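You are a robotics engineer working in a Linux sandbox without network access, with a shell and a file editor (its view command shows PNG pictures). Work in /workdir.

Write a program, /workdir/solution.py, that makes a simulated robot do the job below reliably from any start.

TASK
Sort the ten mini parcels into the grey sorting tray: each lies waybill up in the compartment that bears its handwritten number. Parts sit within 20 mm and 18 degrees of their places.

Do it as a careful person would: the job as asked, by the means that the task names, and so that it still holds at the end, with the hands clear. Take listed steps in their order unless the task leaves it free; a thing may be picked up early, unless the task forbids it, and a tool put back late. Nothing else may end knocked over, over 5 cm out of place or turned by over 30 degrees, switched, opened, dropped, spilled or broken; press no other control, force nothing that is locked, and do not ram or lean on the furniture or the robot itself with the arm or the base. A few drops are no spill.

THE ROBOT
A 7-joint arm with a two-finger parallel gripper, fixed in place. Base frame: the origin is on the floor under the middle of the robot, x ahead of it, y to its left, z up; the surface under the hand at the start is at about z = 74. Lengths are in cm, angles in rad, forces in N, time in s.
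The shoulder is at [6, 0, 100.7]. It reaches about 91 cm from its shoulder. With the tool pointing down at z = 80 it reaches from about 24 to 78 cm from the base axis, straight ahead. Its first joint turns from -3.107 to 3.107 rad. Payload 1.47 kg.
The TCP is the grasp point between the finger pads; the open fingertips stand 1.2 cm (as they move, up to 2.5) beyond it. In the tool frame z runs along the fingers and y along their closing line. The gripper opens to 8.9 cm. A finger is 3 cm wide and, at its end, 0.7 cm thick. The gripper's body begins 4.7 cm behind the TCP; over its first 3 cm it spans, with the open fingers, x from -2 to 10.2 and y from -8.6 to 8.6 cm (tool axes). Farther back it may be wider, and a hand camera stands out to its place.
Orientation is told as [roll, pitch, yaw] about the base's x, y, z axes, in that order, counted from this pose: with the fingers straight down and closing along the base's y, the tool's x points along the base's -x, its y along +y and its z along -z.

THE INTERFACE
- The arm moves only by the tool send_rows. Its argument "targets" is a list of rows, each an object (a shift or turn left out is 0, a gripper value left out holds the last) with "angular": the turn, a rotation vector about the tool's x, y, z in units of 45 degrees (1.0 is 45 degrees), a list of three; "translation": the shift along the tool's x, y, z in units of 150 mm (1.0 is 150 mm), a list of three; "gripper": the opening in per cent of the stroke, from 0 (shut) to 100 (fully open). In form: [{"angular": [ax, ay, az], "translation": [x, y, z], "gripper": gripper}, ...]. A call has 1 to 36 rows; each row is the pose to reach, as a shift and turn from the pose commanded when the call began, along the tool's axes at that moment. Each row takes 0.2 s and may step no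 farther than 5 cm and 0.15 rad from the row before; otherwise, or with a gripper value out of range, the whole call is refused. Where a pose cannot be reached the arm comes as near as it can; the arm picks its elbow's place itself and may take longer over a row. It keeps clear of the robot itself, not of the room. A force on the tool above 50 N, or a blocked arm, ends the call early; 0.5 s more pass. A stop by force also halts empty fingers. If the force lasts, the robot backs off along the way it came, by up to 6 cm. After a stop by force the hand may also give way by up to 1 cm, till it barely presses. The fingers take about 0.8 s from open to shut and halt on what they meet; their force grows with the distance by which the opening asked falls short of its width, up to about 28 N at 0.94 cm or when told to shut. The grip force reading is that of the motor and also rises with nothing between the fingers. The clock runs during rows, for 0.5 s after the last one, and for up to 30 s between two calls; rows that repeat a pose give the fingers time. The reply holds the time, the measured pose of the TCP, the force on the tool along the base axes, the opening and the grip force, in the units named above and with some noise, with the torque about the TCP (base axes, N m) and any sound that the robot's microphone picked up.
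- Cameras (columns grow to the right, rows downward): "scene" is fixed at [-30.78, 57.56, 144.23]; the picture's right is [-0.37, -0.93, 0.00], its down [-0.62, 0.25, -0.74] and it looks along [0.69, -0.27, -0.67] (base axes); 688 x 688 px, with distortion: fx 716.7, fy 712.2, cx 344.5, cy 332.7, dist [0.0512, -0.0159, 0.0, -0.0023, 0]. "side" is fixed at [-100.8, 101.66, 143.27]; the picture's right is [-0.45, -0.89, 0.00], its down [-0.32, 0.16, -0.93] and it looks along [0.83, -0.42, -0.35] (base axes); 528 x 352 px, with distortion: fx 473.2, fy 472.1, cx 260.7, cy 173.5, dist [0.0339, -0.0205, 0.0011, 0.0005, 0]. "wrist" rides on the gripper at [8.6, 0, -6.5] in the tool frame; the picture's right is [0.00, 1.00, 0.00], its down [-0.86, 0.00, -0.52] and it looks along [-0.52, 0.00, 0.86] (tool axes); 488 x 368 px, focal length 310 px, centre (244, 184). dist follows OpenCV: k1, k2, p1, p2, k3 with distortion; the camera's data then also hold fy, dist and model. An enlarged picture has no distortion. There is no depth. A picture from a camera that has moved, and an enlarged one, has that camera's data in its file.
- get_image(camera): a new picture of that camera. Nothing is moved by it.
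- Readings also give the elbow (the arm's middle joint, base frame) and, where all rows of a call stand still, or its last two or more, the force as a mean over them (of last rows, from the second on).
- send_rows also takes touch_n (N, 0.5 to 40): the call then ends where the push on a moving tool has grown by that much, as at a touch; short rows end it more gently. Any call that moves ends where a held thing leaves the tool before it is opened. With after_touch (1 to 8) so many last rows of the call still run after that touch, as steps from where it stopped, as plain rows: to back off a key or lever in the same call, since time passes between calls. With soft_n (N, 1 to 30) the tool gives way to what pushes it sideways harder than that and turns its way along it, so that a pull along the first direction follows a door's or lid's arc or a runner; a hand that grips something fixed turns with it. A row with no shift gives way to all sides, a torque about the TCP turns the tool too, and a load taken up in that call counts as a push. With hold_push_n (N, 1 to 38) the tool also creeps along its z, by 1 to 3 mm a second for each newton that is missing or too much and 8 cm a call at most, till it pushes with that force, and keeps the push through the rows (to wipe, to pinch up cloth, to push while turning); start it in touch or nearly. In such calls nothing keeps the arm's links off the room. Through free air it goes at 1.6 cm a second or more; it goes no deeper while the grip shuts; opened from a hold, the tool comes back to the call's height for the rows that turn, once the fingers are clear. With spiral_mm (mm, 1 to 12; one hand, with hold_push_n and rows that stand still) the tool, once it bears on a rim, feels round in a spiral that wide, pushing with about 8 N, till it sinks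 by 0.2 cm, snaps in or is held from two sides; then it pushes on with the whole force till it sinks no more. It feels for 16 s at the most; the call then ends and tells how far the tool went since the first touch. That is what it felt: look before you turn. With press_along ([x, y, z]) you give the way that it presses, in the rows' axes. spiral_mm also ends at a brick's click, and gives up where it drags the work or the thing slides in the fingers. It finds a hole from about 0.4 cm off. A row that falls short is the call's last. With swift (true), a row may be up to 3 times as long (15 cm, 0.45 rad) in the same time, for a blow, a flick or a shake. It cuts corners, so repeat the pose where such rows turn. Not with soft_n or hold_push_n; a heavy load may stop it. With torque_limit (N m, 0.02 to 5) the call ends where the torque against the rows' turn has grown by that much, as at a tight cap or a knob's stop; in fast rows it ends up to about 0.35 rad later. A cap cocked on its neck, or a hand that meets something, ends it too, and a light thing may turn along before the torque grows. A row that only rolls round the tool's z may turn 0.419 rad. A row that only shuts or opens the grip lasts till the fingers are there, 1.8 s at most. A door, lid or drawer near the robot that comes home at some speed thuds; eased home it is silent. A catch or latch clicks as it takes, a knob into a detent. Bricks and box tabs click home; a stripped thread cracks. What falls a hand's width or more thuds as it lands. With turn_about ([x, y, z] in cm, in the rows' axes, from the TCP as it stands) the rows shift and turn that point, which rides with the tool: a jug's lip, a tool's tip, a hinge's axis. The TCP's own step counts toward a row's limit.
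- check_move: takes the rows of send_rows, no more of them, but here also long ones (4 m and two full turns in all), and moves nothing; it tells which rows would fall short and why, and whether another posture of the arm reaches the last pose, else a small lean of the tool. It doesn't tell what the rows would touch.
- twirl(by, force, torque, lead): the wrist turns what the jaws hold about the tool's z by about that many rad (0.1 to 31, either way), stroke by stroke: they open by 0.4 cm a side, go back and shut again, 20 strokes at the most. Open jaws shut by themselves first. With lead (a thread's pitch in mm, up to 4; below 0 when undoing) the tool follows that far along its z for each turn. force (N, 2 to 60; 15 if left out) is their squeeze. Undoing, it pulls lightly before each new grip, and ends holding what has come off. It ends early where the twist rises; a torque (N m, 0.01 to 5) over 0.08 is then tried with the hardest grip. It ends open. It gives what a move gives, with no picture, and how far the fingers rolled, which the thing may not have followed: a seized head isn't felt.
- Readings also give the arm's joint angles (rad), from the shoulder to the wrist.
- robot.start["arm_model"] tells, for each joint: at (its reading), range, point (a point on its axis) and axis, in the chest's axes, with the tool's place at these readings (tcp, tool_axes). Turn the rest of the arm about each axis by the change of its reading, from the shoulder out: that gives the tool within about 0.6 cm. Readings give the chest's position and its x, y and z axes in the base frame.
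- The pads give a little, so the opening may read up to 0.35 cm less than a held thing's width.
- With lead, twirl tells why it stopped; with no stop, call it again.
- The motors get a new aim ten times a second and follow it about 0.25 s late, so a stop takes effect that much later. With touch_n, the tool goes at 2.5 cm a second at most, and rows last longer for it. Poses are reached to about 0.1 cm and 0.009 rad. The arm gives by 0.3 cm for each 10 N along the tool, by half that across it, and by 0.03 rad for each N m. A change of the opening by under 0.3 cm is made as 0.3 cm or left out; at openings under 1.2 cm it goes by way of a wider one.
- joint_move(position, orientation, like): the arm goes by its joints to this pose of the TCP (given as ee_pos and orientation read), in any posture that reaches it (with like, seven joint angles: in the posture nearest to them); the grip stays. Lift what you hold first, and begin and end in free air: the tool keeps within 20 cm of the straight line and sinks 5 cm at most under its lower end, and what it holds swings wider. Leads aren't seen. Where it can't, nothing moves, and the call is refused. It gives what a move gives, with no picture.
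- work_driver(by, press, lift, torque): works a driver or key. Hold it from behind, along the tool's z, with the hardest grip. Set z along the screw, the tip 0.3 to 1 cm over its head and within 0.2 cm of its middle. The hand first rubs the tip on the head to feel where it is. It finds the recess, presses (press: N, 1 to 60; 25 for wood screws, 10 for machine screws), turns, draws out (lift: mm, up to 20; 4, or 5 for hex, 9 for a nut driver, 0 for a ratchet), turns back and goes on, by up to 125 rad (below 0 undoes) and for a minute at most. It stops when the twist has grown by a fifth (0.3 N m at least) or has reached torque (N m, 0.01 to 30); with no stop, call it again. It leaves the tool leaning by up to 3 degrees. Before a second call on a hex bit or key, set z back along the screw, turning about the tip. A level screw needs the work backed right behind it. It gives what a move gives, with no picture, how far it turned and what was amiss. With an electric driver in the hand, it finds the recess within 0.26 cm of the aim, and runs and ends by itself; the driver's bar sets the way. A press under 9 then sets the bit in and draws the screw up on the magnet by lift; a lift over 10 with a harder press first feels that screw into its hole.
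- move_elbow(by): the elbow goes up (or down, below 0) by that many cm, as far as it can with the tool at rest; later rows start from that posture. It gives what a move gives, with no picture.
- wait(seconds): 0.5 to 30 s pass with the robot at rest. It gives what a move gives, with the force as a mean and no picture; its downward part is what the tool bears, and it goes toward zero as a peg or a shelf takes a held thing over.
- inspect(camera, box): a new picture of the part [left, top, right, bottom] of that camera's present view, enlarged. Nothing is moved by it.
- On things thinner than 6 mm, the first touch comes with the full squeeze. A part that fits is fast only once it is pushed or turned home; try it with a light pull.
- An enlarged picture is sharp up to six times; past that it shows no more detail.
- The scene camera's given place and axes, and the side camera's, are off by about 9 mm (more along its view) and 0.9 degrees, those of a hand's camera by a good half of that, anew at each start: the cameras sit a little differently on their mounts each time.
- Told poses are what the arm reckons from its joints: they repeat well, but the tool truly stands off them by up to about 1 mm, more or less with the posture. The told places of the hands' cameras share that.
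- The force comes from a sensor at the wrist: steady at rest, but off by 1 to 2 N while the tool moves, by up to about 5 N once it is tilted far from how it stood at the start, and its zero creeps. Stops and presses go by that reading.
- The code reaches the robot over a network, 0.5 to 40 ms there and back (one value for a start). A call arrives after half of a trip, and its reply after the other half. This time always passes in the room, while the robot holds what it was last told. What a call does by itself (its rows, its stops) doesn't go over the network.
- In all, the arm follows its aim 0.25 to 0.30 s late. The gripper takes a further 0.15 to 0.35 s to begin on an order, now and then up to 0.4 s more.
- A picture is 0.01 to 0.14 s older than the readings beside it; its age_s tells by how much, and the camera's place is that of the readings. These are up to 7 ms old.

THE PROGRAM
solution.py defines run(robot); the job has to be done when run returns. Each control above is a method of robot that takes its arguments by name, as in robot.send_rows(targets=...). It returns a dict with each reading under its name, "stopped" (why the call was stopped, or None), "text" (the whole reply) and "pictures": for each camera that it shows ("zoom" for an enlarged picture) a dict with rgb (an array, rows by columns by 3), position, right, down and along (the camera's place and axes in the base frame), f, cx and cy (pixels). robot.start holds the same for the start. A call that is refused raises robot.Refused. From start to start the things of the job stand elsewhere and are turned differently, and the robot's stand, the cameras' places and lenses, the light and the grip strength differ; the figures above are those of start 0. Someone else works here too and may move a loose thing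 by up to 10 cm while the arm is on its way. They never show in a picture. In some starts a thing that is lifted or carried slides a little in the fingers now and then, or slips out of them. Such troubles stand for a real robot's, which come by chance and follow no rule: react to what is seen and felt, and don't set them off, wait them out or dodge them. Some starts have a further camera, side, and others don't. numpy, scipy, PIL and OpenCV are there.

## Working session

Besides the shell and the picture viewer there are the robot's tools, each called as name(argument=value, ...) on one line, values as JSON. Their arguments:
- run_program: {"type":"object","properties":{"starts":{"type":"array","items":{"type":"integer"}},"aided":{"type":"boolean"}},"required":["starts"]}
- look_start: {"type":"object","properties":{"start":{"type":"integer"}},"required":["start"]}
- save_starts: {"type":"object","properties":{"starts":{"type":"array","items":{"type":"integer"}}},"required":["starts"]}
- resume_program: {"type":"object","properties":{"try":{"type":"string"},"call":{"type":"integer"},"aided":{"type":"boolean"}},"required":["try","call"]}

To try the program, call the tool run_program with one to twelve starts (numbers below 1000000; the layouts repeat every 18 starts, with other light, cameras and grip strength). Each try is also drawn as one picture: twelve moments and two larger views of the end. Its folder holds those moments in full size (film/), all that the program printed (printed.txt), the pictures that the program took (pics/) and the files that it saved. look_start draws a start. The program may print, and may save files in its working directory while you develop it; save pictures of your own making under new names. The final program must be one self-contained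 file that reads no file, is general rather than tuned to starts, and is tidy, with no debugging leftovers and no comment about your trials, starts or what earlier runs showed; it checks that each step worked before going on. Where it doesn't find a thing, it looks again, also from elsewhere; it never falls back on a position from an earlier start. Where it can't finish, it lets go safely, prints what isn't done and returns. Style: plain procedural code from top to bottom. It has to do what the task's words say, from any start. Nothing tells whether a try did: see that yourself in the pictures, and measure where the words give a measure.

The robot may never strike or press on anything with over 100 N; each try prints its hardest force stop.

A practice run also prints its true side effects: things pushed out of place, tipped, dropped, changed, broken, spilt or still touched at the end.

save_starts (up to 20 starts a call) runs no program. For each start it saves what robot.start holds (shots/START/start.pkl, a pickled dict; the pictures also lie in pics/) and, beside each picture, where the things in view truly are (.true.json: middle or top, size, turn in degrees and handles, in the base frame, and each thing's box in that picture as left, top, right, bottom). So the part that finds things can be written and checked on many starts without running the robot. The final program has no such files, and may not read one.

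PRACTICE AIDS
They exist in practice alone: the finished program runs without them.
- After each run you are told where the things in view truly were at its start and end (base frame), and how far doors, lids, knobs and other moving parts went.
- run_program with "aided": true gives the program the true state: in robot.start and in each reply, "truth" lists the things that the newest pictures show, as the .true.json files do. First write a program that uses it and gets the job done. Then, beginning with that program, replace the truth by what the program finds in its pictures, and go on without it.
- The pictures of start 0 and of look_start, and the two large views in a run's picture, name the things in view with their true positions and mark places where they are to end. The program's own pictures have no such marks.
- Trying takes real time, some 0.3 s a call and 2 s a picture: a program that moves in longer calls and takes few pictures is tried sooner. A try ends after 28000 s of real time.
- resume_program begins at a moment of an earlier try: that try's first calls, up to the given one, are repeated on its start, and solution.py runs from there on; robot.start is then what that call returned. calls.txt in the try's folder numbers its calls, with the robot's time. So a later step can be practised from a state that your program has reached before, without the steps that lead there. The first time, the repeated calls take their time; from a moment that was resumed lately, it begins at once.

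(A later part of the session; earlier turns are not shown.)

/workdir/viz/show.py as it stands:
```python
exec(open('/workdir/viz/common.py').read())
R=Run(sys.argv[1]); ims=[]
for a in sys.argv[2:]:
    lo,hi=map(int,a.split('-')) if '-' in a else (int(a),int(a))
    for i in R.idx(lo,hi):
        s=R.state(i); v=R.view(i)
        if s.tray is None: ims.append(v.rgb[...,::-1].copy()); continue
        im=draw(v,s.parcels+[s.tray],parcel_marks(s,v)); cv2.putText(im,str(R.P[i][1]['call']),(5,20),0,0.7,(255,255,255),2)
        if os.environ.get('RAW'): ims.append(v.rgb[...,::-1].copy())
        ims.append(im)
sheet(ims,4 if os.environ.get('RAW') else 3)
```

```bash
cd /workdir && grep -v "extra send_rows {'stopped" runs/009_start3/log.txt | awk -F'c' '{split($2,a,"]"); if (a[1]>=140 && a[1]<=210) print}' | cut -c1-190; echo; for n in 4 5; do grep -v "refit\|extra send_rows {'stopped" runs/009_start$n/log.txt | grep -B16 -A10 "could not be put" | cut -c1-190; echo ======; done
```

```text
[  195 c142]   refit 1 views good 45 share 0.96 moved 0.67 0.03 [10.54  5.24  4.39]
[  195 c142] placed True #? tb(29.4,-8.8) z5.27 up[-1.  0. -0.] size[10.54  5.24  4.39] sorted False 
[  195 c142] STUDY #? tb(29.4,-8.8) z5.27 up[-1.  0. -0.] size[10.54  5.24  4.39] n 10
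[  205 c151]   refit 3 views good 200 share 0.93 moved 0.13 0.03 [10.51  5.12  4.26]
[  205 c151] study -> #? tb(29.6,-8.8) z5.25 up[-1.  0.  0.] size[10.51  5.12  4.26] misfit None
[  208 c151]   plan 0.2s grasps 129 goals 132 tray False -> grasp [ 38.  -0. -50.] 3.4 open 7.3 cost -1.7 goal [29.59 -9.43  3.33] up [ 0. -0.  1.] hand [39.  0. 40.] level 3.0
[  214 c154]   refit 1 views good 28 share 0.48 moved 0.18 0.00 [10.51  5.12  4.26]
[  218 c157]   refit 1 views good 24 share 0.59 moved 0.11 0.02 [10.51  5.12  4.26]
[  222 c160]   hold shift [ 0.08 -0.02 -0.53] turn [ 1.4  2.9 -0.2] gap 5.13 fit 16 0.76
[  222 c160]   plan 0.1s grasps 1 goals 132 tray False -> grasp [ 38.  -0. -50.] 3.4 open 7.3 cost -1.7 goal [29.59 -9.43  3.33] up [ 0. -0.  1.] hand [38.  1. 37.] level 3.0
[  226 c162]   hold shift [ 0.01 -0.01  0.41] turn [-0.6 -9.3  0.1] gap 5.13 fit 23 0.96
[  226 c162]   plan 0.1s grasps 1 goals 132 tray False -> grasp [38.  1. 37.] 3.4 open 7.3 cost -1.7 goal [29.59 -9.43  3.33] up [ 0. -0.  1.] hand [38.  1. 46.] level 3.0
[  228 c164]   hold shift [ 0.06 -0.01 -0.06] turn [-0.3 -2.5  0. ] gap 5.13 fit 25 1.00
[  232 c166]   follow stopped stopped in row 6: the force on the tool changed by as much as was asked; the commanded pose now lies on the row's line, as far along as the tool got {'step': 0.
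[  232 c166]   lowered False dz 0.98 dxy [0.01 0.  ] touch [ 0.27  1.25 -0.37  0.75 -0.12  1.88  2.49]
[  234 c168]   hold shift [ 0.01 -0.01 -0.02] turn [ 0.  -1.2  0. ] gap 5.13 fit 25 1.00
[  234 c168]   plan 0.1s grasps 1 goals 132 tray False -> grasp [38.  1. 49.] 3.4 open 7.3 cost -1.7 goal [29.59 -9.43  3.33] up [ 0. -0.  1.] hand [68.  0. 50.] level 3.0
[  237 c170]   hold shift [ 0.01 -0.01  0.02] turn [-0.  -0.2  0.1] gap 5.13 fit 25 0.96
[  240 c172]   follow stopped stopped in row 6: the force on the tool changed by as much as was asked; the commanded pose now lies on the row's line, as far along as the tool got {'step': 0.
[  240 c172]   lowered False dz 1.15 dxy [0.01 0.02] touch [ 0.5   0.92 -0.39  1.44 -0.42  1.37  2.32]
[  241 c174]   hold shift [-0.25 -0.    0.16] turn [-0.  -0.9  0.1] gap 5.13 fit 25 0.93
[  241 c174]   plan 0.1s grasps 1 goals 132 tray False -> grasp [69.  1. 50.] 3.4 open 7.3 cost -1.7 goal [29.59 -9.43  3.33] up [ 0. -0.  1.] hand [68.  0. 51.] level 3.0
[  243 c176]   hold shift [-0.08 -0.    0.06] turn [-0.1 -0.6  0.1] gap 5.13 fit 25 0.96
[  246 c178]   follow stopped stopped in row 5: the force on the tool changed by as much as was asked; the commanded pose now lies on the row's line, as far along as the tool got {'step': 0.
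[  246 c178]   lowered False dz 1.36 dxy [ 0.04 -0.01] touch [ 0.51  0.93 -0.4   1.41 -0.42  1.4   2.31]
[  247 c180]   hold shift [-0.02 -0.    0.03] turn [0.1 0.1 0.1] gap 5.13 fit 24 0.96
[  247 c180] placed False #? tb(29.6,-9.5) z4.99 up[0.01 0.   1.  ] size[10.51  5.12  4.26] sorted False 
[  247 c180] TROUBLE a parcel could not be put where it was meant to go
[  248 c180]   plan 0.1s grasps 1 goals 132 tray False -> grasp [69.  0. 52.] 3.4 open 7.3 cost -1.7 goal [29.59 -9.43  3.33] up [ 0. -0.  1.] hand [69.  1. 52.] level 3.0
[  249 c182]   hold shift [-0.01 -0.    0.01] turn [0.1 0.2 0.1] gap 5.13 fit 25 0.93
[  253 c184]   follow stopped stopped in row 6: the force on the tool changed by as much as was asked; the commanded pose now lies on the row's line, as far along as the tool got {'step': 0.
[  253 c184]   lowered False dz 1.20 dxy [0.04 0.03] touch [ 0.51  0.92 -0.4   1.42 -0.42  1.39  2.31]
[  255 c186]   hold shift [-0.01 -0.    0.01] turn [0.1 0.  0.1] gap 5.13 fit 25 0.93
[  255 c186]   plan 0.1s grasps 1 goals 132 tray False -> grasp [69.  1. 52.] 3.4 open 7.3 cost -1.7 goal [29.59 -9.43  3.33] up [ 0. -0.  1.] hand [68.  1. 51.] level 3.0
[  257 c188]   hold shift [ 0.02 -0.   -0.03] turn [ 0.  -0.2  0. ] gap 5.13 fit 25 0.96
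[  260 c190]   follow stopped stopped in row 6: the force on the tool changed by as much as was asked; the commanded pose now lies on the row's line, as far along as the tool got {'step': 0.
[  260 c190]   lowered False dz 1.23 dxy [0.04 0.  ] touch [ 0.51  0.93 -0.4   1.42 -0.42  1.39  2.31]
[  261 c192]   hold shift [-0.02 -0.    0.04] turn [-0.   0.3  0.1] gap 5.13 fit 25 0.93
[  261 c192]   plan 0.1s grasps 1 goals 132 tray False -> grasp [69.  1. 52.] 3.4 open 7.3 cost -1.7 goal [29.59 -9.43  3.33] up [ 0. -0.  1.] hand [69.  1. 51.] level 3.0
[  263 c194]   hold shift [ 0. -0.  0.] turn [0. 0. 0.] gap 5.13 fit 25 0.96
[  267 c196]   follow stopped stopped in row 6: the force on the tool changed by as much as was asked; the commanded pose now lies on the row's line, as far along as the tool got {'step': 0.
[  267 c196]   lowered False dz 1.13 dxy [-0.01 -0.03] touch [ 0.51  0.92 -0.41  1.43 -0.42  1.38  2.31]
[  269 c198]   hold shift [-0. -0.  0.] turn [ 0.1 -0.1  0. ] gap 5.13 fit 25 0.96
[  269 c198]   plan 0.1s grasps 1 goals 132 tray False -> grasp [69.  1. 52.] 3.4 open 7.3 cost -1.7 goal [29.59 -9.43  3.33] up [ 0. -0.  1.] hand [69.  1. 52.] level 3.0
[  270 c200]   hold shift [-0.01 -0.    0.01] turn [0.  0.3 0. ] gap 5.13 fit 25 0.96
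[  273 c202]   follow stopped stopped in row 5: the force on the tool changed by as much as was asked; the commanded pose now lies on the row's line, as far along as the tool got {'step': 0.
[  273 c202]   lowered False dz 1.10 dxy [0.   0.06] touch [ 0.51  0.93 -0.41  1.42 -0.41  1.39  2.31]
[  274 c204]   hold shift [ 0.    0.   -0.01] turn [ 0.1 -0.1  0. ] gap 5.13 fit 24 0.96
[  274 c204] placed False #? tb(29.6,-9.5) z5.08 up[-0. -0.  1.] size[10.51  5.12  4.26] sorted False 
[  277 c205]   follow stopped stopped in row 9: the force on the tool changed by as much as was asked; the commanded pose now lies on the row's line, as far along as the tool got {'step': 0.
[  282 c207] STUDY #? tb(29.7,-9.4) z3.26 up[-0. -0.  1.] size[10.51  5.12  4.26] n 10

[  428 c276]   lowered True dz 0.04 dxy [-0.01  0.01] touch [ 0.2   0.22 -0.26  2.35  0.18  0.55 -0.28]
[  430 c279] placed True #27 tb(-0.6,4.9) z2.54 up[ 0.07 -0.01  1.  ] size[9.64 5.28 4.55] sorted True [-0.25 -0.04  2.24]
[  430 c279] STUDY #? tb(33.1,11.0) z2.64 up[0. 1. 0.] size[9.65 5.29 3.8 ] n 10
[  438 c288] study -> #? tb(33.1,11.1) z2.55 up[ 0.  1. -0.] size[9.96 5.09 3.83] misfit None
[  439 c288]   plan 0.1s grasps 53 goals 840 tray False -> grasp [-177.    0.   50.] 3.4 open 6.0 cost -1.6 goal [29.51  4.51  6.18] up [ 1. -0.  0.] hand [-84.  -0. -40.] level 3.0
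[  447 c297]   hold shift [-0.08 -0.08  0.07] turn [ 1.  -5.7 -0.9] gap 3.92 fit 26 0.68
[  447 c297]   plan 0.2s grasps 1 goals 840 tray False -> grasp [-177.   -0.   50.] 3.4 open 6.0 cost -1.6 goal [29.51  4.51  6.18] up [ 1. -0.  0.] hand [-84.   1. -34.] level 3.0
[  453 c299]   hold shift [ 0.01 -0.03  0.19] turn [-0.1 -3.7 -0.2] gap 3.92 fit 27 0.71
[  456 c302]   lowered True dz 0.39 dxy [ 0.03 -0.08] touch [-0.14  0.41 -0.36  2.09 -0.71  0.45 -1.5 ]
[  458 c305] placed True #? tb(28.4,4.7) z4.98 up[ 1.  0. -0.] size[9.96 5.09 3.83] sorted False 
[  458 c305] STUDY #? tb(28.4,4.7) z4.98 up[ 1.  0. -0.] size[9.96 5.09 3.83] n 10
[  463 c312] study -> #? tb(28.5,4.8) z5.06 up[ 1. -0.  0.] size[10.13  4.85  3.76] misfit None
[  465 c312]   plan 0.1s grasps 112 goals 304 tray False -> grasp [-173.    0.   50.] 3.4 open 7.1 cost -1.7 goal [29.51  4.51  3.08] up [-0.  0.  1.] hand [ 66.  -0. -40.] level 3.0
[  473 c321]   hold shift [-0.22 -0.03  0.02] turn [-2.7 -1.6 -0.5] gap 4.92 fit 23 0.92
[  473 c321]   plan 0.0s grasps 1 goals 304 tray False -> None
[  473 c321] placed False #? tb(28.4,4.7) z7.97 up[ 1.   -0.04  0.02] size[10.13  4.85  3.76] sorted False 
[  473 c321] TROUBLE a parcel could not be put where it was meant to go
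[  474 c321]   plan 0.2s grasps 1 goals 418 tray False -> grasp [-173.    0.   50.] 3.4 open 7.1 cost -1.7 goal [29.51  4.51  6.26] up [ 1. -0.  0.] hand [-172.   -2.   52.] level 3.0
[  475 c323]   hold shift [-0.04 -0.01 -0.02] turn [-0.3 -0.6 -0.1] gap 4.92 fit 23 0.92
[  480 c326]   lowered True dz 0.01 dxy [-0.03 -0.04] touch [-0.79  0.47  0.    2.11  1.66  0.71 -2.36]
[  482 c329] placed True #? tb(29.4,4.8) z5.06 up[1. 0. 0.] size[10.13  4.85  3.76] sorted False 
[  482 c329] STUDY #? tb(29.4,4.8) z5.06 up[1. 0. 0.] size[10.13  4.85  3.76] n 10
[  488 c336] study -> #? tb(29.4,4.8) z5.07 up[ 1. -0.  0.] size[10.15  4.84  3.76] misfit None
[  490 c336]   plan 0.1s grasps 95 goals 304 tray False -> grasp [ 11.  -0. -40.] 3.4 open 7.0 cost -1.6 goal [29.51  4.51  3.08] up [-0.  0.  1.] hand [126.   0.  50.] level 3.0
[  501 c345]   hold shift [-0.15 -0.02 -0.02] turn [ 0.2 -0.6  0.1] gap 4.96 fit 11 0.37
[  501 c345]   plan 0.1s grasps 1 goals 304 tray False -> grasp [ 12.   0. -40.] 3.4 open 7.0 cost -1.6 goal [29.51  4.51  3.08] up [-0.  0.  1.] hand [126.   0.  51.] level 3.0
[  509 c347]   hold shift [ 0.15 -0.06 -0.32] turn [ 1.4  0.  -0.4] gap 4.96 fit 28 0.80
======
[  324 c221]   hold shift [ 0.03 -0.01 -0.08] turn [-0.4 -0.8 -0.3] gap 5.15 fit 35 0.61
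[  333 c224]   lowered True dz 0.05 dxy [ 0.07 -0.09] touch [ 0.59  0.26  0.02  2.32  0.16  0.56 -0.32]
[  337 c227] placed True #70 tb(0.5,-5.8) z2.33 up[ 0.02 -0.03  1.  ] size[8.75 5.26 4.09] sorted True [-0.16 -0.07  2.03]
[  337 c227] STUDY #? tb(-25.3,10.9) z2.31 up[ 0. -0. -1.] size[9.54 5.22 4.62] n 10
[  345 c234] study -> #? tb(-25.3,10.9) z2.31 up[ 0. -0. -1.] size[9.58 5.21 4.63] misfit None
[  347 c234]   plan 0.1s grasps 63 goals 812 tray False -> grasp [-134.    2.   60.] 3.4 open 7.4 cost -0.5 goal [-26.46   1.06   5.99] up [-1.  0. -0.] hand [-163.    0.  -30.] level 3.0
[  362 c243]   hold shift [-0.01 -0.05 -0.04] turn [ 0.7 -0.6 -0.4] gap 5.15 fit 29 0.72
[  362 c243]   plan 0.2s grasps 1 goals 812 tray False -> grasp [-134.    3.   60.] 3.4 open 7.4 cost -0.5 goal [-26.46   1.06   5.99] up [-1.  0. -0.] hand [-163.    1.  -29.] level 3.0
[  372 c245]   hold shift [ 1.1  -0.11  0.63] turn [ -6.7 -28.5  -0.4] gap 5.15 fit 33 0.53
[  373 c245]   plan 0.2s grasps 1 goals 812 tray False -> grasp [-163.    1.  -29.] 3.4 open 7.4 cost -0.5 goal [-26.46   4.56   5.99] up [-1.  0. -0.] hand [-165.   -5.   -1.] level 3.0
[  375 c247]   hold shift [-0.76  0.04 -0.5 ] turn [ 3.7 17.4  0.2] gap 5.15 fit 31 0.76
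[  376 c247]   plan 0.2s grasps 1 goals 812 tray False -> grasp [-166.   -5.   -1.] 3.4 open 7.4 cost -0.5 goal [-26.46   4.56   5.99] up [-1.  0. -0.] hand [-164.   -2.  -18.] level 3.0
[  377 c249]   hold shift [-0.31  0.02  0.04] turn [1.8 7.5 0.2] gap 5.15 fit 31 0.78
[  378 c249]   plan 0.2s grasps 1 goals 812 tray False -> grasp [-164.   -2.  -18.] 3.4 open 7.4 cost -0.5 goal [-26.46   1.06   5.99] up [-1.  0. -0.] hand [-164.   -0.  -26.] level 3.0
[  380 c251]   hold shift [ 1.11 -0.09  0.37] turn [ -5.5 -24.8  -0.4] gap 5.15 fit 33 0.53
[  380 c251] placed False #? tb(-26.1,1.8) z7.00 up[-0.9   0.07  0.42] size[9.58 5.21 4.63] sorted False 
[  380 c251] TROUBLE a parcel could not be put where it was meant to go
[  380 c251]   plan 0.2s grasps 1 goals 406 tray False -> grasp [-164.   -0.  -26.] 3.4 open 7.4 cost -0.5 goal [-26.46   1.06   5.99] up [-1.  0. -0.] hand [-165.   -6.   -1.] level 3.0
[  384 c253]   hold shift [-0.66  0.04 -0.45] turn [ 3.  14.5  0.1] gap 5.15 fit 28 0.78
[  384 c253]   plan 0.2s grasps 1 goals 406 tray False -> grasp [-165.   -5.   -1.] 3.4 open 7.4 cost -0.5 goal [-26.46   1.06   5.99] up [-1.  0. -0.] hand [-165.   -3.  -15.] level 3.0
[  386 c255]   hold shift [-0.23  0.01 -0.08] turn [1.4 5.7 0. ] gap 5.15 fit 28 0.88
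[  386 c255]   plan 0.2s grasps 1 goals 406 tray False -> grasp [-164.   -3.  -15.] 3.4 open 7.4 cost -0.5 goal [-26.46   1.06   5.99] up [-1.  0. -0.] hand [-164.   -1.  -21.] level 3.0
[  389 c257]   hold shift [ 0.81 -0.06  0.27] turn [ -3.9 -17.5  -0.3] gap 5.15 fit 33 0.65
[  389 c257]   plan 0.2s grasps 1 goals 406 tray False -> grasp [-164.   -1.  -21.] 3.4 open 7.4 cost -0.5 goal [-26.46   1.06   5.99] up [-1.  0. -0.] hand [-165.   -5.   -4.] level 3.0
[  393 c259]   hold shift [-0.57  0.04 -0.25] turn [ 2.5 11.9  0.1] gap 5.15 fit 30 0.83
[  393 c259] placed False #? tb(-26.6,0.6) z8.01 up[-0.98 -0.04 -0.2 ] size[9.58 5.21 4.63] sorted False 
[  395 c260]   follow stopped stopped in row 11: the force on the tool changed by as much as was asked; the commanded pose now lies on the row's line, as far along as the tool got {'step': 0
--
[ 1563 c1147] STUDY #? tb(43.4,-9.5) z2.02 up[-0. -1. -0.] size[10.03  4.04  3.98] n 10
[ 1571 c1154] study -> #? tb(43.0,-9.4) z2.51 up[-0. -1.  0.] size[9.94 5.01 3.99] misfit None
[ 1573 c1154]   plan 0.2s grasps 53 goals 864 tray False -> grasp [138.  -0.  50.] 3.4 open 6.2 cost -1.6 goal [29.54 -5.94  6.17] up [-1.  0. -0.] hand [-103.    0.  -40.] level 3.0
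[ 1584 c1163]   hold shift [-0.08 -0.06  0.58] turn [ 0.6 -7.8 -0.6] gap 3.89 fit 27 0.73
[ 1584 c1163]   plan 0.2s grasps 1 goals 864 tray False -> grasp [137.  -0.  50.] 3.4 open 6.2 cost -1.6 goal [29.54 -5.94  6.17] up [-1.  0. -0.] hand [-133.    1.  -32.] level 3.0
[ 1591 c1165]   hold shift [-0.1  -0.03  0.37] turn [ 0.  -4.6 -0.1] gap 3.89 fit 28 0.76
[ 1591 c1165]   plan 0.2s grasps 1 goals 864 tray False -> grasp [-133.    1.  -33.] 3.4 open 6.2 cost -1.6 goal [29.54 -5.94  6.17] up [-1.  0. -0.] hand [-133.    1.  -28.] level 3.0
[ 1593 c1167]   hold shift [ 0.06 -0.01  0.09] turn [-0.  -1.1  0.1] gap 3.89 fit 27 0.71
[ 1600 c1170]   lowered True dz -0.13 dxy [-0.03  0.02] touch [ 0.08  0.95  0.3   1.06 -0.47  1.59 -0.41]
[ 1602 c1173] placed True #? tb(29.6,-4.3) z4.97 up[-1.  0. -0.] size[9.94 5.01 3.99] sorted False 
[ 1602 c1173] STUDY #? tb(29.6,-4.3) z4.97 up[-1.  0. -0.] size[9.94 5.01 3.99] n 10
[ 1610 c1180] study -> #? tb(29.7,-4.1) z5.05 up[-1.  0.  0.] size[10.09  4.96  3.77] misfit None
[ 1612 c1180]   plan 0.2s grasps 113 goals 432 tray False -> grasp [136.   0.  50.] 3.4 open 7.2 cost -1.7 goal [29.54 -5.94  3.08] up [0. 0. 1.] hand [107.   0. -40.] level 3.0
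[ 1626 c1191]   hold shift [-0.51 -0.02  0.28] turn [-2.  -4.3 -0.3] gap 4.76 fit 16 0.67
[ 1626 c1191]   plan 0.0s grasps 1 goals 432 tray False -> None
[ 1626 c1191] placed False #? tb(29.5,-4.2) z7.47 up[-1.    0.03  0.08] size[10.09  4.96  3.77] sorted False 
[ 1626 c1191] TROUBLE a parcel could not be put where it was meant to go
[ 1626 c1191]   plan 0.2s grasps 1 goals 432 tray False -> grasp [136.   0.  50.] 3.4 open 7.2 cost -1.7 goal [29.54 -5.94  6.25] up [-1.  0. -0.] hand [138.  -1.  54.] level 3.0
[ 1628 c1193]   hold shift [-0.04 -0.    0.01] turn [-0.3 -0.6 -0.1] gap 4.73 fit 16 0.64
[ 1634 c1196]   lowered True dz -0.33 dxy [ 0.01 -0.01] no touch [ 0.38  0.49 -0.03  2.09 -1.62  0.79  2.48]
[ 1637 c1199] placed True #? tb(30.0,-5.7) z5.05 up[-1.  0. -0.] size[10.09  4.96  3.77] sorted False 
[ 1637 c1199] STUDY #? tb(30.0,-5.7) z5.05 up[-1.  0. -0.] size[10.09  4.96  3.77] n 10
[ 1643 c1206] study -> #? tb(30.1,-5.8) z5.08 up[-1.  0. -0.] size[10.17  4.79  3.75] misfit None
[ 1646 c1206]   plan 0.1s grasps 118 goals 432 tray False -> grasp [-40.  -0. -40.] 3.4 open 7.0 cost -1.7 goal [29.54 -5.94  3.07] up [0. 0. 1.] hand [-103.   -0.   50.] level 3.0
[ 1658 c1215]   hold shift [-0.04 -0.04  0.05] turn [ 2.2 -2.8 -0.3] gap 4.73 fit 20 0.57
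[ 1658 c1215]   plan 0.2s grasps 1 goals 432 tray False -> grasp [-40.   0. -40.] 3.4 open 7.0 cost -1.7 goal [29.54 -5.94  3.07] up [0. 0. 1.] hand [-105.    1.   53.] level 3.0
[ 1664 c1217]   hold shift [ 0.04 -0.03 -0.07] turn [-0.8  0.5 -0. ] gap 4.73 fit 28 1.00
======
```

```bash
cd /workdir && RAW=1 python3 viz/show.py 009_start3 157-176
```

```text
(no output)
```

View /workdir/viz/a.png

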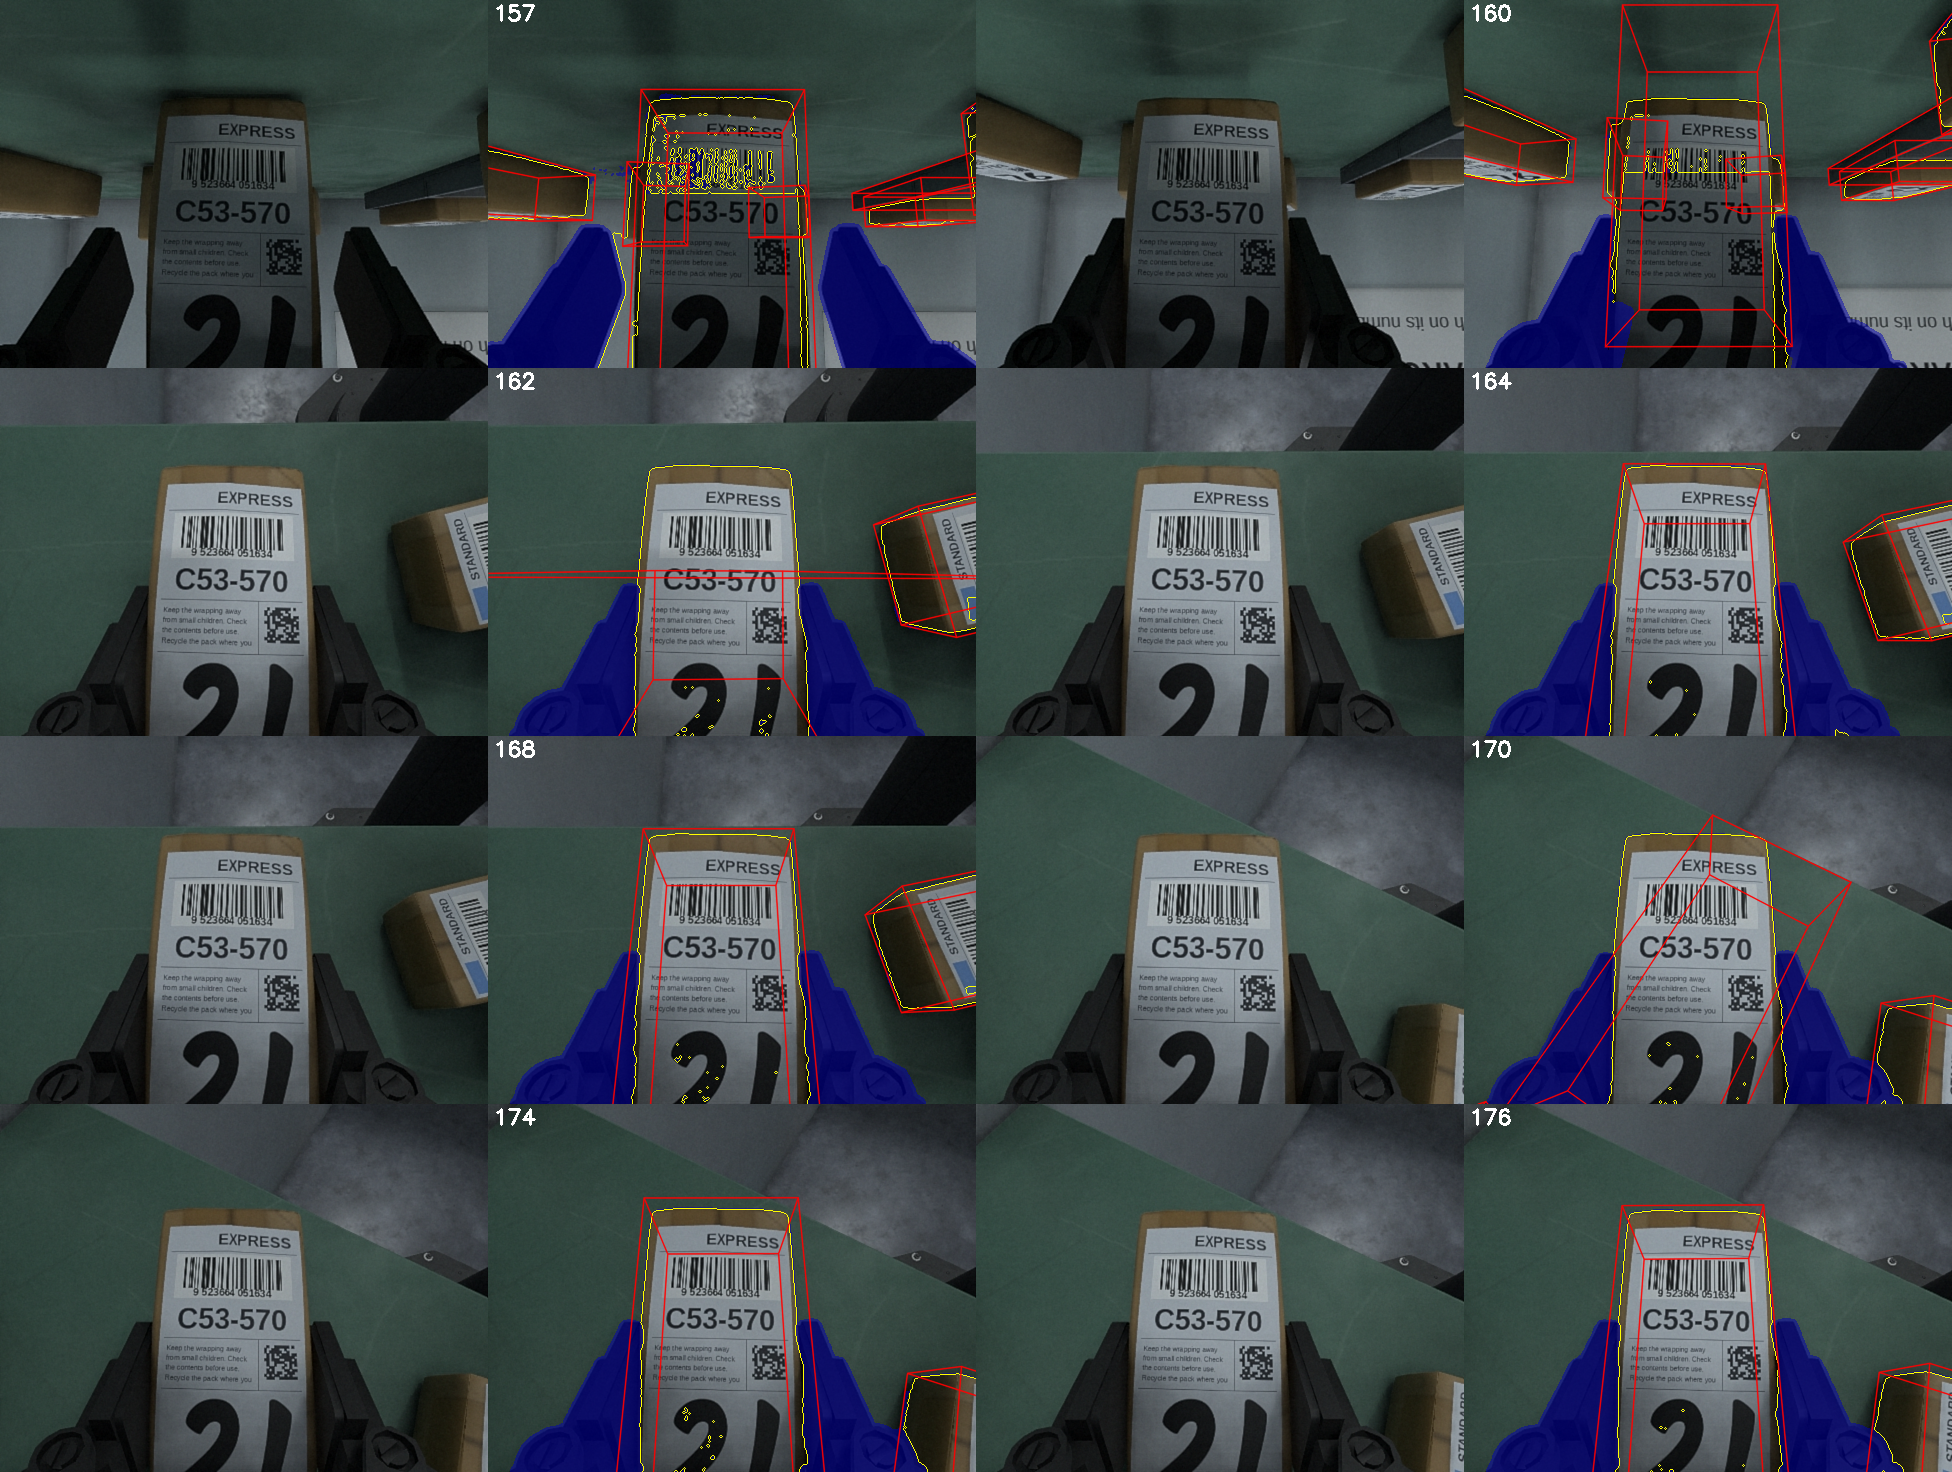

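```bash
cd /workdir && for n in 0 1; do echo start $n; grep "hold shift\|TROUBLE\|lowered\|placed" runs/009_start$n/log.txt | cut -c1-125 | sed 's/^\[ *[0-9]* //' | grep -v "lowered True dz -\?0.[0-2]"; done
```

```text
start 0
c59]   hold shift [-0.13  0.02  0.38] turn [-2.1  0.7 -0.6] gap 5.33 fit 88 0.82
c61]   hold shift [-0.01  0.01 -0.01] turn [ 0.2 -0.3 -0.1] gap 5.33 fit 64 0.64
c67] placed True #16 tb(-14.2,7.2) z2.20 up[-0. -0.  1.] size[9.9  5.35 3.79] sorted True [-0.08 -0.01  1.9 ]
c88]   hold shift [-0.15 -0.02  0.25] turn [ 1.8 -1.4 -0.8] gap 5.09 fit 73 0.91
c90]   hold shift [-0.06 -0.01  0.13] turn [-1.9 -0.3  0.1] gap 4.99 fit 79 0.89
c96] placed True #70 tb(0.3,-4.4) z2.46 up[ 0.   -0.02  1.  ] size[8.72 5.25 4.13] sorted True [-0.23  0.02  2.16]
c113]   hold shift [-0.12 -0.01  0.25] turn [ 0.4  0.2 -0. ] gap 5.4 fit 71 0.83
c115]   hold shift [ 0.05 -0.01 -0.08] turn [0.7 0.2 0.6] gap 5.4 fit 60 0.74
c121] placed True #58 tb(-14.0,-4.8) z2.28 up[0.01 0.01 1.  ] size[10.17  5.45  3.93] sorted True [-0.01  0.07  1.98]
c138]   hold shift [-0.25  0.02  0.11] turn [-0.1 -0.6 -0. ] gap 5.47 fit 89 0.98
c141]   hold shift [-0.03  0.    0.04] turn [ 0.  -0.4 -0.1] gap 5.47 fit 90 1.00
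c144]   lowered True dz -0.36 dxy [-0.04  0.02] no touch [ 0.86  1.04 -0.76  1.21  0.57  1.3   2.45]
c147] placed True #52 tb(14.5,7.5) z2.07 up[-0.02 -0.    1.  ] size[10.78  5.72  3.1 ] sorted True [ 0.05 -0.04  1.77]
c170]   hold shift [-0.37  0.02  0.69] turn [1.4 2.6 0.7] gap 5.23 fit 46 0.57
c172]   hold shift [ 0.02  0.01 -0.07] turn [-0.3 -0.3  0.3] gap 5.23 fit 41 0.47
c178] placed True #63 tb(-6.8,-4.8) z2.63 up[-0.01 -0.05  1.  ] size[9.   5.52 4.67] sorted True [0.11 0.09 2.33]
c197]   hold shift [-0.37 -0.02  0.22] turn [ 0.9 -1.8 -0.1] gap 5.23 fit 77 0.84
c199]   hold shift [-0.03  0.    0.22] turn [ 0.2 -3.1  0.3] gap 5.21 fit 82 0.89
c205] placed True #76 tb(7.5,-4.3) z2.02 up[-0.04  0.01  1.  ] size[9.4  5.47 3.27] sorted True [-0.16  0.01  1.72]
c221]   hold shift [-0.09  0.02  0.3 ] turn [ 0.7 -2.7  0.1] gap 5.11 fit 27 0.69
c223]   hold shift [-0.15  0.01  0.26] turn [ 0.4 -0.4  0.1] gap 5.11 fit 27 0.63
c229] placed True #? tb(29.1,-5.3) z5.23 up[-1.  0.  0.] size[10.45  5.17  4.49] sorted False 
c245]   hold shift [-0.02 -0.02  0.04] turn [-0.9  1.3 -0.3] gap 5.11 fit 23 0.92
c247]   hold shift [-0.12 -0.01  0.06] turn [ 0.1 -0.4 -0.1] gap 5.11 fit 22 0.96
c253] placed True #? tb(29.5,-5.7) z2.12 up[-0. -0.  1.] size[10.57  5.04  4.24] sorted False 
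c270]   hold shift [-0.21 -0.01  0.37] turn [ 0.5  1.7 -0.7] gap 5.11 fit 63 0.73
c271] TROUBLE a parcel slipped out of the fingers
c307]   hold shift [-0.18 -0.01 -0.04] turn [-0.1 -1.2 -0.1] gap 5.21 fit 25 0.66
c309]   hold shift [-0.07 -0.03  0.08] turn [ 0.5 -3.1 -0.2] gap 5.21 fit 20 0.54
c315] placed True #? tb(-26.7,4.7) z4.79 up[-1. -0. -0.] size[9.59 5.2  4.69] sorted False 
c333]   hold shift [-0.32 -0.    0.1 ] turn [ 0.3 -1.6 -0.2] gap 5.21 fit 26 1.00
c335]   hold shift [-0.17 -0.    0.02] turn [ 0.3 -1.7 -0.1] gap 5.21 fit 23 0.92
c338]   lowered True dz 0.54 dxy [0.03 0.08] touch [ 1.44  0.98 -0.29  1.18 -0.13  1.54 -0.6 ]
c341] placed True #? tb(-26.3,4.5) z2.23 up[-0. -0.  1.] size[9.57 5.19 4.46] sorted False 
c360]   hold shift [-0.25 -0.01  0.34] turn [-0.6 -0.1 -0.2] gap 5.21 fit 58 0.72
c362]   hold shift [-0.01 -0.02 -0.05] turn [-0.  -0.5 -0.5] gap 5.21 fit 46 0.59
c368] placed True #27 tb(0.2,7.4) z2.51 up[0.05 0.01 1.  ] size[9.64 5.32 4.45] sorted True [-0.08  0.08  2.21]
c386]   hold shift [-0.31 -0.    0.52] turn [-0.7  5.   0.1] gap 3.89 fit 47 0.77
c388]   hold shift [-0.13 -0.   -0.03] turn [-0.5 -3.9  0.1] gap 3.89 fit 28 0.50
c391]   lowered True dz -0.33 dxy [ 0.04 -0.04] no touch [ 0.52  1.09 -0.27  1.1  -0.59  1.61  2.29]
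c394] placed True #? tb(29.5,-5.7) z4.95 up[-1.  0. -0.] size[9.9  4.94 3.95] sorted False 
c410]   hold shift [-0.34 -0.02  0.4 ] turn [-1.8 -1.5 -0.2] gap 4.8 fit 40 0.70
c412]   hold shift [ 0.11 -0.01  0.39] turn [ 0.   5.9 -0.2] gap 4.8 fit 26 0.48
c414]   hold shift [-0.06 -0.03  0.34] turn [ 3.1  1.3 -0.4] gap 4.8 fit 37 0.66
c420] placed True #? tb(29.9,-5.9) z1.90 up[-0.  0.  1.] size[10.1   4.94  3.79] sorted False 
c437]   hold shift [-0.32 -0.03  0.42] turn [-1.1 -1.9 -1.3] gap 4.75 fit 75 0.81
c439]   hold shift [-0.06  0.01  0.03] turn [ 0.2 -0.5 -0.3] gap 4.75 fit 55 0.60
c445] placed True #35 tb(7.4,7.6) z2.50 up[ 0.07 -0.01  1.  ] size[10.02  4.83  4.  ] sorted True [-0.2   0.06  2.2 ]
c465]   hold shift [-0.08 -0.02  0.12] turn [ 0.3 -4.9 -0.2] gap 3.53 fit 22 0.69
c467]   hold shift [-0.13  0.01  0.1 ] turn [ 0.  -5.9  0.2] gap 3.53 fit 26 0.54
c469]   hold shift [ 0.12  0.01 -0.07] turn [ 0.8 -3.4  0. ] gap 3.53 fit 27 0.75
c472]   lowered True dz 0.55 dxy [0.04 0.04] touch [1.21 0.55 0.   1.71 0.17 1.31 0.33]
c475] placed True #? tb(-33.4,-4.7) z4.45 up[-1. -0. -0.] size[8.9  4.98 3.54] sorted False 
c491]   hold shift [-0.06  0.    0.09] turn [ 0.  -3.7  0. ] gap 4.8 fit 22 0.79
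c493]   hold shift [ 0.22 -0.   -0.14] turn [-0.  -2.7 -0. ] gap 4.8 fit 25 1.00
c496]   lowered True dz 0.56 dxy [-0.06 -0.04] touch [ 1.8   0.47 -0.06  2.39 -1.54  1.12  2.83]
c499] placed True #? tb(-30.0,-6.0) z1.76 up[-0.  0.  1.] size[9.04 4.85 3.52] sorted False 
c518]   hold shift [-0.12 -0.03  0.28] turn [ 0.6 -0.6  0.1] gap 4.8 fit 79 0.89
c520]   hold shift [-0.04 -0.02  0.03] turn [ 0.4 -0.2 -0. ] gap 4.8 fit 70 0.78
c526] placed True #85 tb(14.8,-4.2) z2.27 up[-0.02 -0.    1.  ] size[8.97 4.88 3.61] sorted True [-0.2   0.06  1.97]
start 1
c57]   hold shift [-0.19 -0.07  0.34] turn [-1.5 -1.5 -0.9] gap 5.33 fit 81 0.94
c58] TROUBLE a parcel slipped out of the fingers
c83]   hold shift [-0.07 -0.06  0.27] turn [-1.8 -0.8 -1.2] gap 5.27 fit 71 0.95
c85]   hold shift [-0.06 -0.02  0.06] turn [ 0.3 -0.3 -0.1] gap 5.24 fit 71 0.90
c91] placed True #16 tb(-15.6,4.6) z2.15 up[-0.01  0.01  1.  ] size[9.8  5.39 3.78] sorted True [-0.03 -0.02  1.85]
c107]   hold shift [ 0.18 -0.07  0.23] turn [ 1.1 -1.7 -0.6] gap 5.21 fit 26 0.70
c109]   hold shift [-0.03 -0.02  0.07] turn [-0.2 -3.   0.1] gap 5.21 fit 16 0.53
c115] placed True #? tb(-27.1,1.7) z4.85 up[-1.  0.  0.] size[9.7  5.34 4.49] sorted False 
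c131]   hold shift [ 0.35  0.04 -0.5 ] turn [-2.   8.   0.6] gap 5.21 fit 18 0.67
c133]   hold shift [-0.13 -0.07  0.46] turn [ 1.3 -3.1 -0.8] gap 5.21 fit 19 0.61
c135]   hold shift [-0.12 -0.06  0.39] turn [ 0.8 -2.7 -0.6] gap 5.21 fit 20 0.74
c137]   hold shift [-0.01 -0.02  0.08] turn [-0.2  0.5 -0.2] gap 5.21 fit 18 0.60
c143] placed True #? tb(-27.0,0.7) z2.23 up[-0.  0.  1.] size[9.34 5.32 4.46] sorted False 
c162]   hold shift [-0.04 -0.05  0.32] turn [-0.1  0.2 -0.9] gap 5.21 fit 61 0.75
c164]   hold shift [-0.04 -0.    0.01] turn [ 0.4 -0.5 -0.3] gap 5.21 fit 51 0.70
c170] placed True #27 tb(-1.2,5.0) z2.29 up[-0.04  0.02  1.  ] size[9.69 5.31 4.5 ] sorted True [-0.01 -0.03  1.99]
c187]   hold shift [-0.22 -0.05  0.36] turn [-0.8 -1.1 -0.2] gap 5.39 fit 73 0.68
c189]   hold shift [ 0.03 -0.01 -0.04] turn [ 0.  -0.1  0.3] gap 5.39 fit 64 0.60
c195] placed True #58 tb(-15.2,-7.6) z2.32 up[-0.01  0.01  1.  ] size[10.22  5.54  3.73] sorted True [0.27 0.03 2.02]
c212]   hold shift [-0.1  -0.05  0.3 ] turn [-1.4 -1.3 -0.1] gap 4.99 fit 77 0.94
c214]   hold shift [-0.09 -0.01  0.06] turn [-0.1 -0.6 -0. ] gap 4.99 fit 69 0.87
c220] placed True #70 tb(-0.9,-6.8) z2.24 up[-0.06  0.03  1.  ] size[8.65 5.19 4.13] sorted True [-0.08 -0.06  1.94]
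c236]   hold shift [-0.31 -0.02  0.12] turn [-0.8 -2.6 -0.6] gap 5.15 fit 19 0.63
c238]   hold shift [ 0.01 -0.   -0.04] turn [ 0.3 -0.3 -0.3] gap 5.15 fit 24 0.92
c244] placed True #? tb(29.6,-6.2) z5.27 up[-1. -0. -0.] size[10.54  5.2   4.38] sorted False 
c264]   hold shift [-0.08 -0.01 -0.18] turn [ 0.1  2.6 -0.1] gap 5.05 fit 9 0.39
c266]   hold shift [-0.07 -0.07  0.35] turn [ 1.4 -8.2 -0.7] gap 5.05 fit 23 0.88
c268]   hold shift [ 0.04 -0.03 -0.04] turn [-0.5 -2.2 -0.1] gap 5.05 fit 23 1.00
c270]   lowered True dz 0.74 dxy [-0.02  0.1 ] touch [ 0.65  0.75 -0.18  1.64 -0.48  1.38  2.52]
c273] placed True #? tb(29.5,-6.0) z2.10 up[-0. -0.  1.] size[10.55  5.1   4.19] sorted False 
c290]   hold shift [-0.1  -0.02  3.07] turn [-0.3  1.3 -1.5] gap 5.12 fit 108 0.89
c291] TROUBLE a parcel slipped out of the fingers
c316]   hold shift [ 0.01 -0.03  0.6 ] turn [-1.   4.5 -1.5] gap 5.12 fit 59 0.60
c318]   hold shift [ 0.03 -0.02 -0.32] turn [-1.  -2.1  0.7] gap 5.12 fit 40 0.51
c324] placed True #21 tb(-8.5,4.7) z2.51 up[0.01 0.   1.  ] size[10.49  5.19  4.19] sorted True [ 0.11 -0.1   2.21]
c345]   hold shift [-0.19 -0.05  0.62] turn [-3.6  0.9 -0.6] gap 5.52 fit 66 0.65
c346] TROUBLE a parcel slipped out of the fingers
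c373]   hold shift [-0.18 -0.03  0.37] turn [-7.6 -2.4  0.1] gap 5.61 fit 83 0.82
c375]   hold shift [-0.04  0.02  0.03] turn [-1.9 -0.2 -0.2] gap 5.61 fit 89 0.86
c378]   lowered True dz -0.32 dxy [0. 0.] no touch [ 0.73  0.43 -0.21  2.03  0.39  0.73 -0.63]
c381] placed True #52 tb(13.3,5.6) z1.84 up[-0.02 -0.01  1.  ] size[10.74  5.65  3.14] sorted True [-0.18  0.06  1.54]
c400]   hold shift [-0.13 -0.1   0.14] turn [ 0.3 -1.   0.1] gap 5.21 fit 72 0.84
c402]   hold shift [ 0.05 -0.05 -0.04] turn [0.8 0.3 0.5] gap 5.21 fit 56 0.66
c408] placed True #76 tb(6.4,-6.7) z1.91 up[-0.01  0.    1.  ] size[9.35 5.5  3.23] sorted True [0.05 0.06 1.61]
c427]   hold shift [-0.07 -0.06  0.47] turn [ 0.3  2.7 -0.7] gap 5.49 fit 48 0.72
c429]   hold shift [ 0.08 -0.01 -0.19] turn [-1.5 -0.8  0.4] gap 5.49 fit 31 0.48
c435] placed True #63 tb(-8.1,-7.1) z2.74 up[ 0.   -0.02  1.  ] size[8.98 5.58 4.64] sorted True [ 0.03 -0.08  2.44]
c450] TROUBLE a parcel was not where the fingers went for it
c473] TROUBLE a parcel was not where the fingers went for it
c497]   hold shift [-0.22 -0.    0.09] turn [ 0.6 -1.5 -0.2] gap 3.53 fit 12 0.71
c499]   hold shift [ 0.08 -0.01 -0.04] turn [-0.6  0.2 -0.1] gap 3.53 fit 14 0.78
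c505] placed True #? tb(-33.6,-5.9) z4.50 up[ 1. -0.  0.] size[9.   4.81 3.64] sorted False 
c521]   hold shift [-0.02 -0.04  0.06] turn [ 1.2 -2.6 -0.4] gap 4.84 fit 23 0.82
c523]   hold shift [ 0.14 -0.02 -0.15] turn [-0.2 -0.  -0.2] gap 4.84 fit 23 0.92
c526]   lowered True dz 0.37 dxy [-0.06 -0.02] touch [ 1.85  0.47  0.06  2.34 -1.87  0.98  2.76]
c529] placed True #? tb(-33.5,-6.0) z1.74 up[-0. -0.  1.] size[8.9  4.89 3.49] sorted False 
c546]   hold shift [ 0.   -0.14  0.31] turn [-0.8 -1.2 -0.6] gap 4.84 fit 77 0.91
c548]   hold shift [-0.05 -0.04  0.03] turn [ 0.4 -0.3  0. ] gap 4.84 fit 64 0.74
c554] placed True #85 tb(13.6,-6.4) z2.00 up[-0.04  0.    1.  ] size[8.99 4.94 3.49] sorted True [-0.07  0.07  1.7 ]
c570]   hold shift [-0.13 -0.09  0.16] turn [ 0.9 -1.2 -0.7] gap 3.88 fit 50 0.76
c572]   hold shift [-0.19 -0.02  0.19] turn [ 0.1  0.8 -0.1] gap 3.88 fit 50 0.93
c578] placed True #? tb(29.9,1.4) z4.97 up[-1. -0. -0.] size[9.94 5.01 3.91] sorted False 
c598]   hold shift [ 0.07 -0.05  0.22] turn [ 3.1 -5.7 -0.4] gap 4.8 fit 20 0.62
c600]   hold shift [ 0.01 -0.04  0.04] turn [-0.7  1.9 -0.1] gap 4.8 fit 24 0.92
c603]   lowered True dz 0.47 dxy [0.04 0.01] touch [-0.53  0.61  0.54  2.11  1.17  0.68 -2.44]
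c606] placed True #? tb(29.5,1.1) z1.90 up[0. 0. 1.] size[10.   4.9  3.8] sorted False 
c623]   hold shift [-0.16 -0.04  0.38] turn [-1.8  0.  -0.7] gap 4.84 fit 72 0.80
c625]   hold shift [-0.07  0.01  0.01] turn [ 0.4 -0.7 -0.4] gap 4.84 fit 52 0.63
c631] placed True #35 tb(5.9,5.4) z2.33 up[-0.02  0.    1.  ] size[10.05  4.92  3.89] sorted True [-0.15 -0.09  2.03]
```

```bash
cd /workdir && grep -v "extra send_rows {'stopped" runs/009_start5/log.txt | grep -m3 -B12 -A6 "not where the fingers" | cut -c1-190
```

```text
[  423 c287]   hold shift [-0.16 -0.01  0.19] turn [-1.6 -0.8 -0.2] gap 5.15 fit 40 0.70
[  423 c287]   plan 0.1s grasps 1 goals 812 tray False -> grasp [-162.   -0.  -30.] 3.4 open 7.5 cost -2.4 goal [-26.46  -9.44   6.04] up [1. 0. 0.] hand [-162.   -1.   61.] level 6.3
[  427 c289]   hold shift [ 0.18  0.02 -0.28] turn [1.2 0.8 0.2] gap 5.15 fit 47 0.90
[  433 c292]   lowered True dz 0.10 dxy [-0.05  0.06] touch [ 1.62  0.32  0.05  2.44 -1.56  1.03  2.7 ]
[  435 c295]   refit 1 views good 70 share 1.00 moved 0.07 0.01 [9.67 5.28 4.56]
[  435 c295] placed True #? tb(-26.5,-9.4) z4.84 up[ 1. -0. -0.] size[9.67 5.28 4.56] sorted False 
[  435 c295] STUDY #? tb(-26.5,-9.4) z4.84 up[ 1. -0. -0.] size[9.67 5.28 4.56] n 10
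[  442 c302]   refit 3 views good 182 share 0.87 moved 0.06 0.01 [9.74 5.11 4.56]
[  442 c302] study -> #? tb(-26.5,-9.4) z4.87 up[ 1.  0. -0.] size[9.74 5.11 4.56] misfit None
[  446 c302]   plan 0.2s grasps 174 goals 264 tray False -> grasp [-163.    0.  -50.] 3.4 open 7.3 cost -1.7 goal [-26.46   1.06   3.48] up [0. 0. 1.] hand [-163.    0.   40.] level 3.0
[  450 c305]   refit 1 views good 24 share 0.44 moved 0.24 0.02 [9.74 5.11 4.56]
[  453 c308]   refit 1 views good 12 share 0.31 moved 0.81 0.04 [9.74 5.11 4.56]
[  454 c310] TROUBLE a parcel was not where the fingers went for it
[  460 c318]   refit 3 views good 191 share 0.88 moved 0.08 0.03 [9.91 5.09 4.48]
[  460 c318] STUDY #? tb(-26.5,-9.5) z4.96 up[-1. -0. -0.] size[9.91 5.09 4.48] n 10
[  464 c325]   refit 3 views good 189 share 0.88 moved 0.06 0.01 [9.81 5.09 4.49]
[  464 c325] study -> #? tb(-26.5,-9.4) z4.91 up[-1. -0. -0.] size[9.81 5.09 4.49] misfit None
[  468 c325]   plan 0.2s grasps 174 goals 262 tray False -> grasp [-163.    0.  -50.] 3.4 open 7.3 cost -1.7 goal [-26.46   1.06   3.45] up [0. 0. 1.] hand [-163.   -0.   40.] level 3.0
[  473 c328]   refit 1 views good 20 share 0.36 moved 0.29 0.00 [9.81 5.09 4.49]
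[  476 c331]   refit 1 views good 14 share 0.36 moved 0.84 0.00 [9.81 5.09 4.49]
[  477 c333] TROUBLE a parcel was not where the fingers went for it
[  483 c341]   refit 3 views good 199 share 0.92 moved 0.12 0.01 [9.89 5.09 4.51]
[  483 c341] STUDY #? tb(-26.5,-9.4) z4.94 up[-1. -0. -0.] size[9.89 5.09 4.51] n 10
[  490 c348]   refit 3 views good 189 share 0.88 moved 0.04 0.00 [9.82 5.08 4.53]
[  490 c348] study -> #? tb(-26.5,-9.4) z4.91 up[-1. -0. -0.] size[9.82 5.08 4.53] misfit None
[  494 c348]   plan 0.2s grasps 174 goals 262 tray False -> grasp [-163.    0.  -50.] 3.4 open 7.3 cost -1.7 goal [-26.46   1.06   3.46] up [0. 0. 1.] hand [-163.   -0.   40.] level 3.0
[  499 c351]   refit 1 views good 25 share 0.45 moved 0.22 0.01 [9.82 5.08 4.53]
[  501 c354]   refit 1 views good 15 share 0.38 moved 0.89 0.01 [9.82 5.08 4.53]
[  503 c356] TROUBLE a parcel was not where the fingers went for it
[  509 c364]   refit 3 views good 200 share 0.93 moved 0.05 0.02 [9.91 5.09 4.49]
[  509 c364] STUDY #? tb(-26.5,-9.4) z4.95 up[-1. -0. -0.] size[9.91 5.09 4.49] n 10
[  515 c371]   refit 3 views good 184 share 0.88 moved 0.07 0.00 [9.78 5.08 4.54]
[  515 c371] study -> #? tb(-26.5,-9.4) z4.89 up[-1. -0. -0.] size[9.78 5.08 4.54] misfit None
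[  519 c371]   plan 0.2s grasps 174 goals 262 tray False -> grasp [-163.    0.  -50.] 3.4 open 7.3 cost -1.7 goal [-26.46   1.06   3.47] up [0. 0. 1.] hand [-163.   -0.   40.] level 3.0
[  524 c374]   refit 1 views good 22 share 0.41 moved 0.25 0.01 [9.78 5.08 4.54]
```

```bash
cd /workdir && RAW=1 python3 viz/show.py 009_start5 240 243 245 247 305 308 1191 1193
```

```text
(no output)
```

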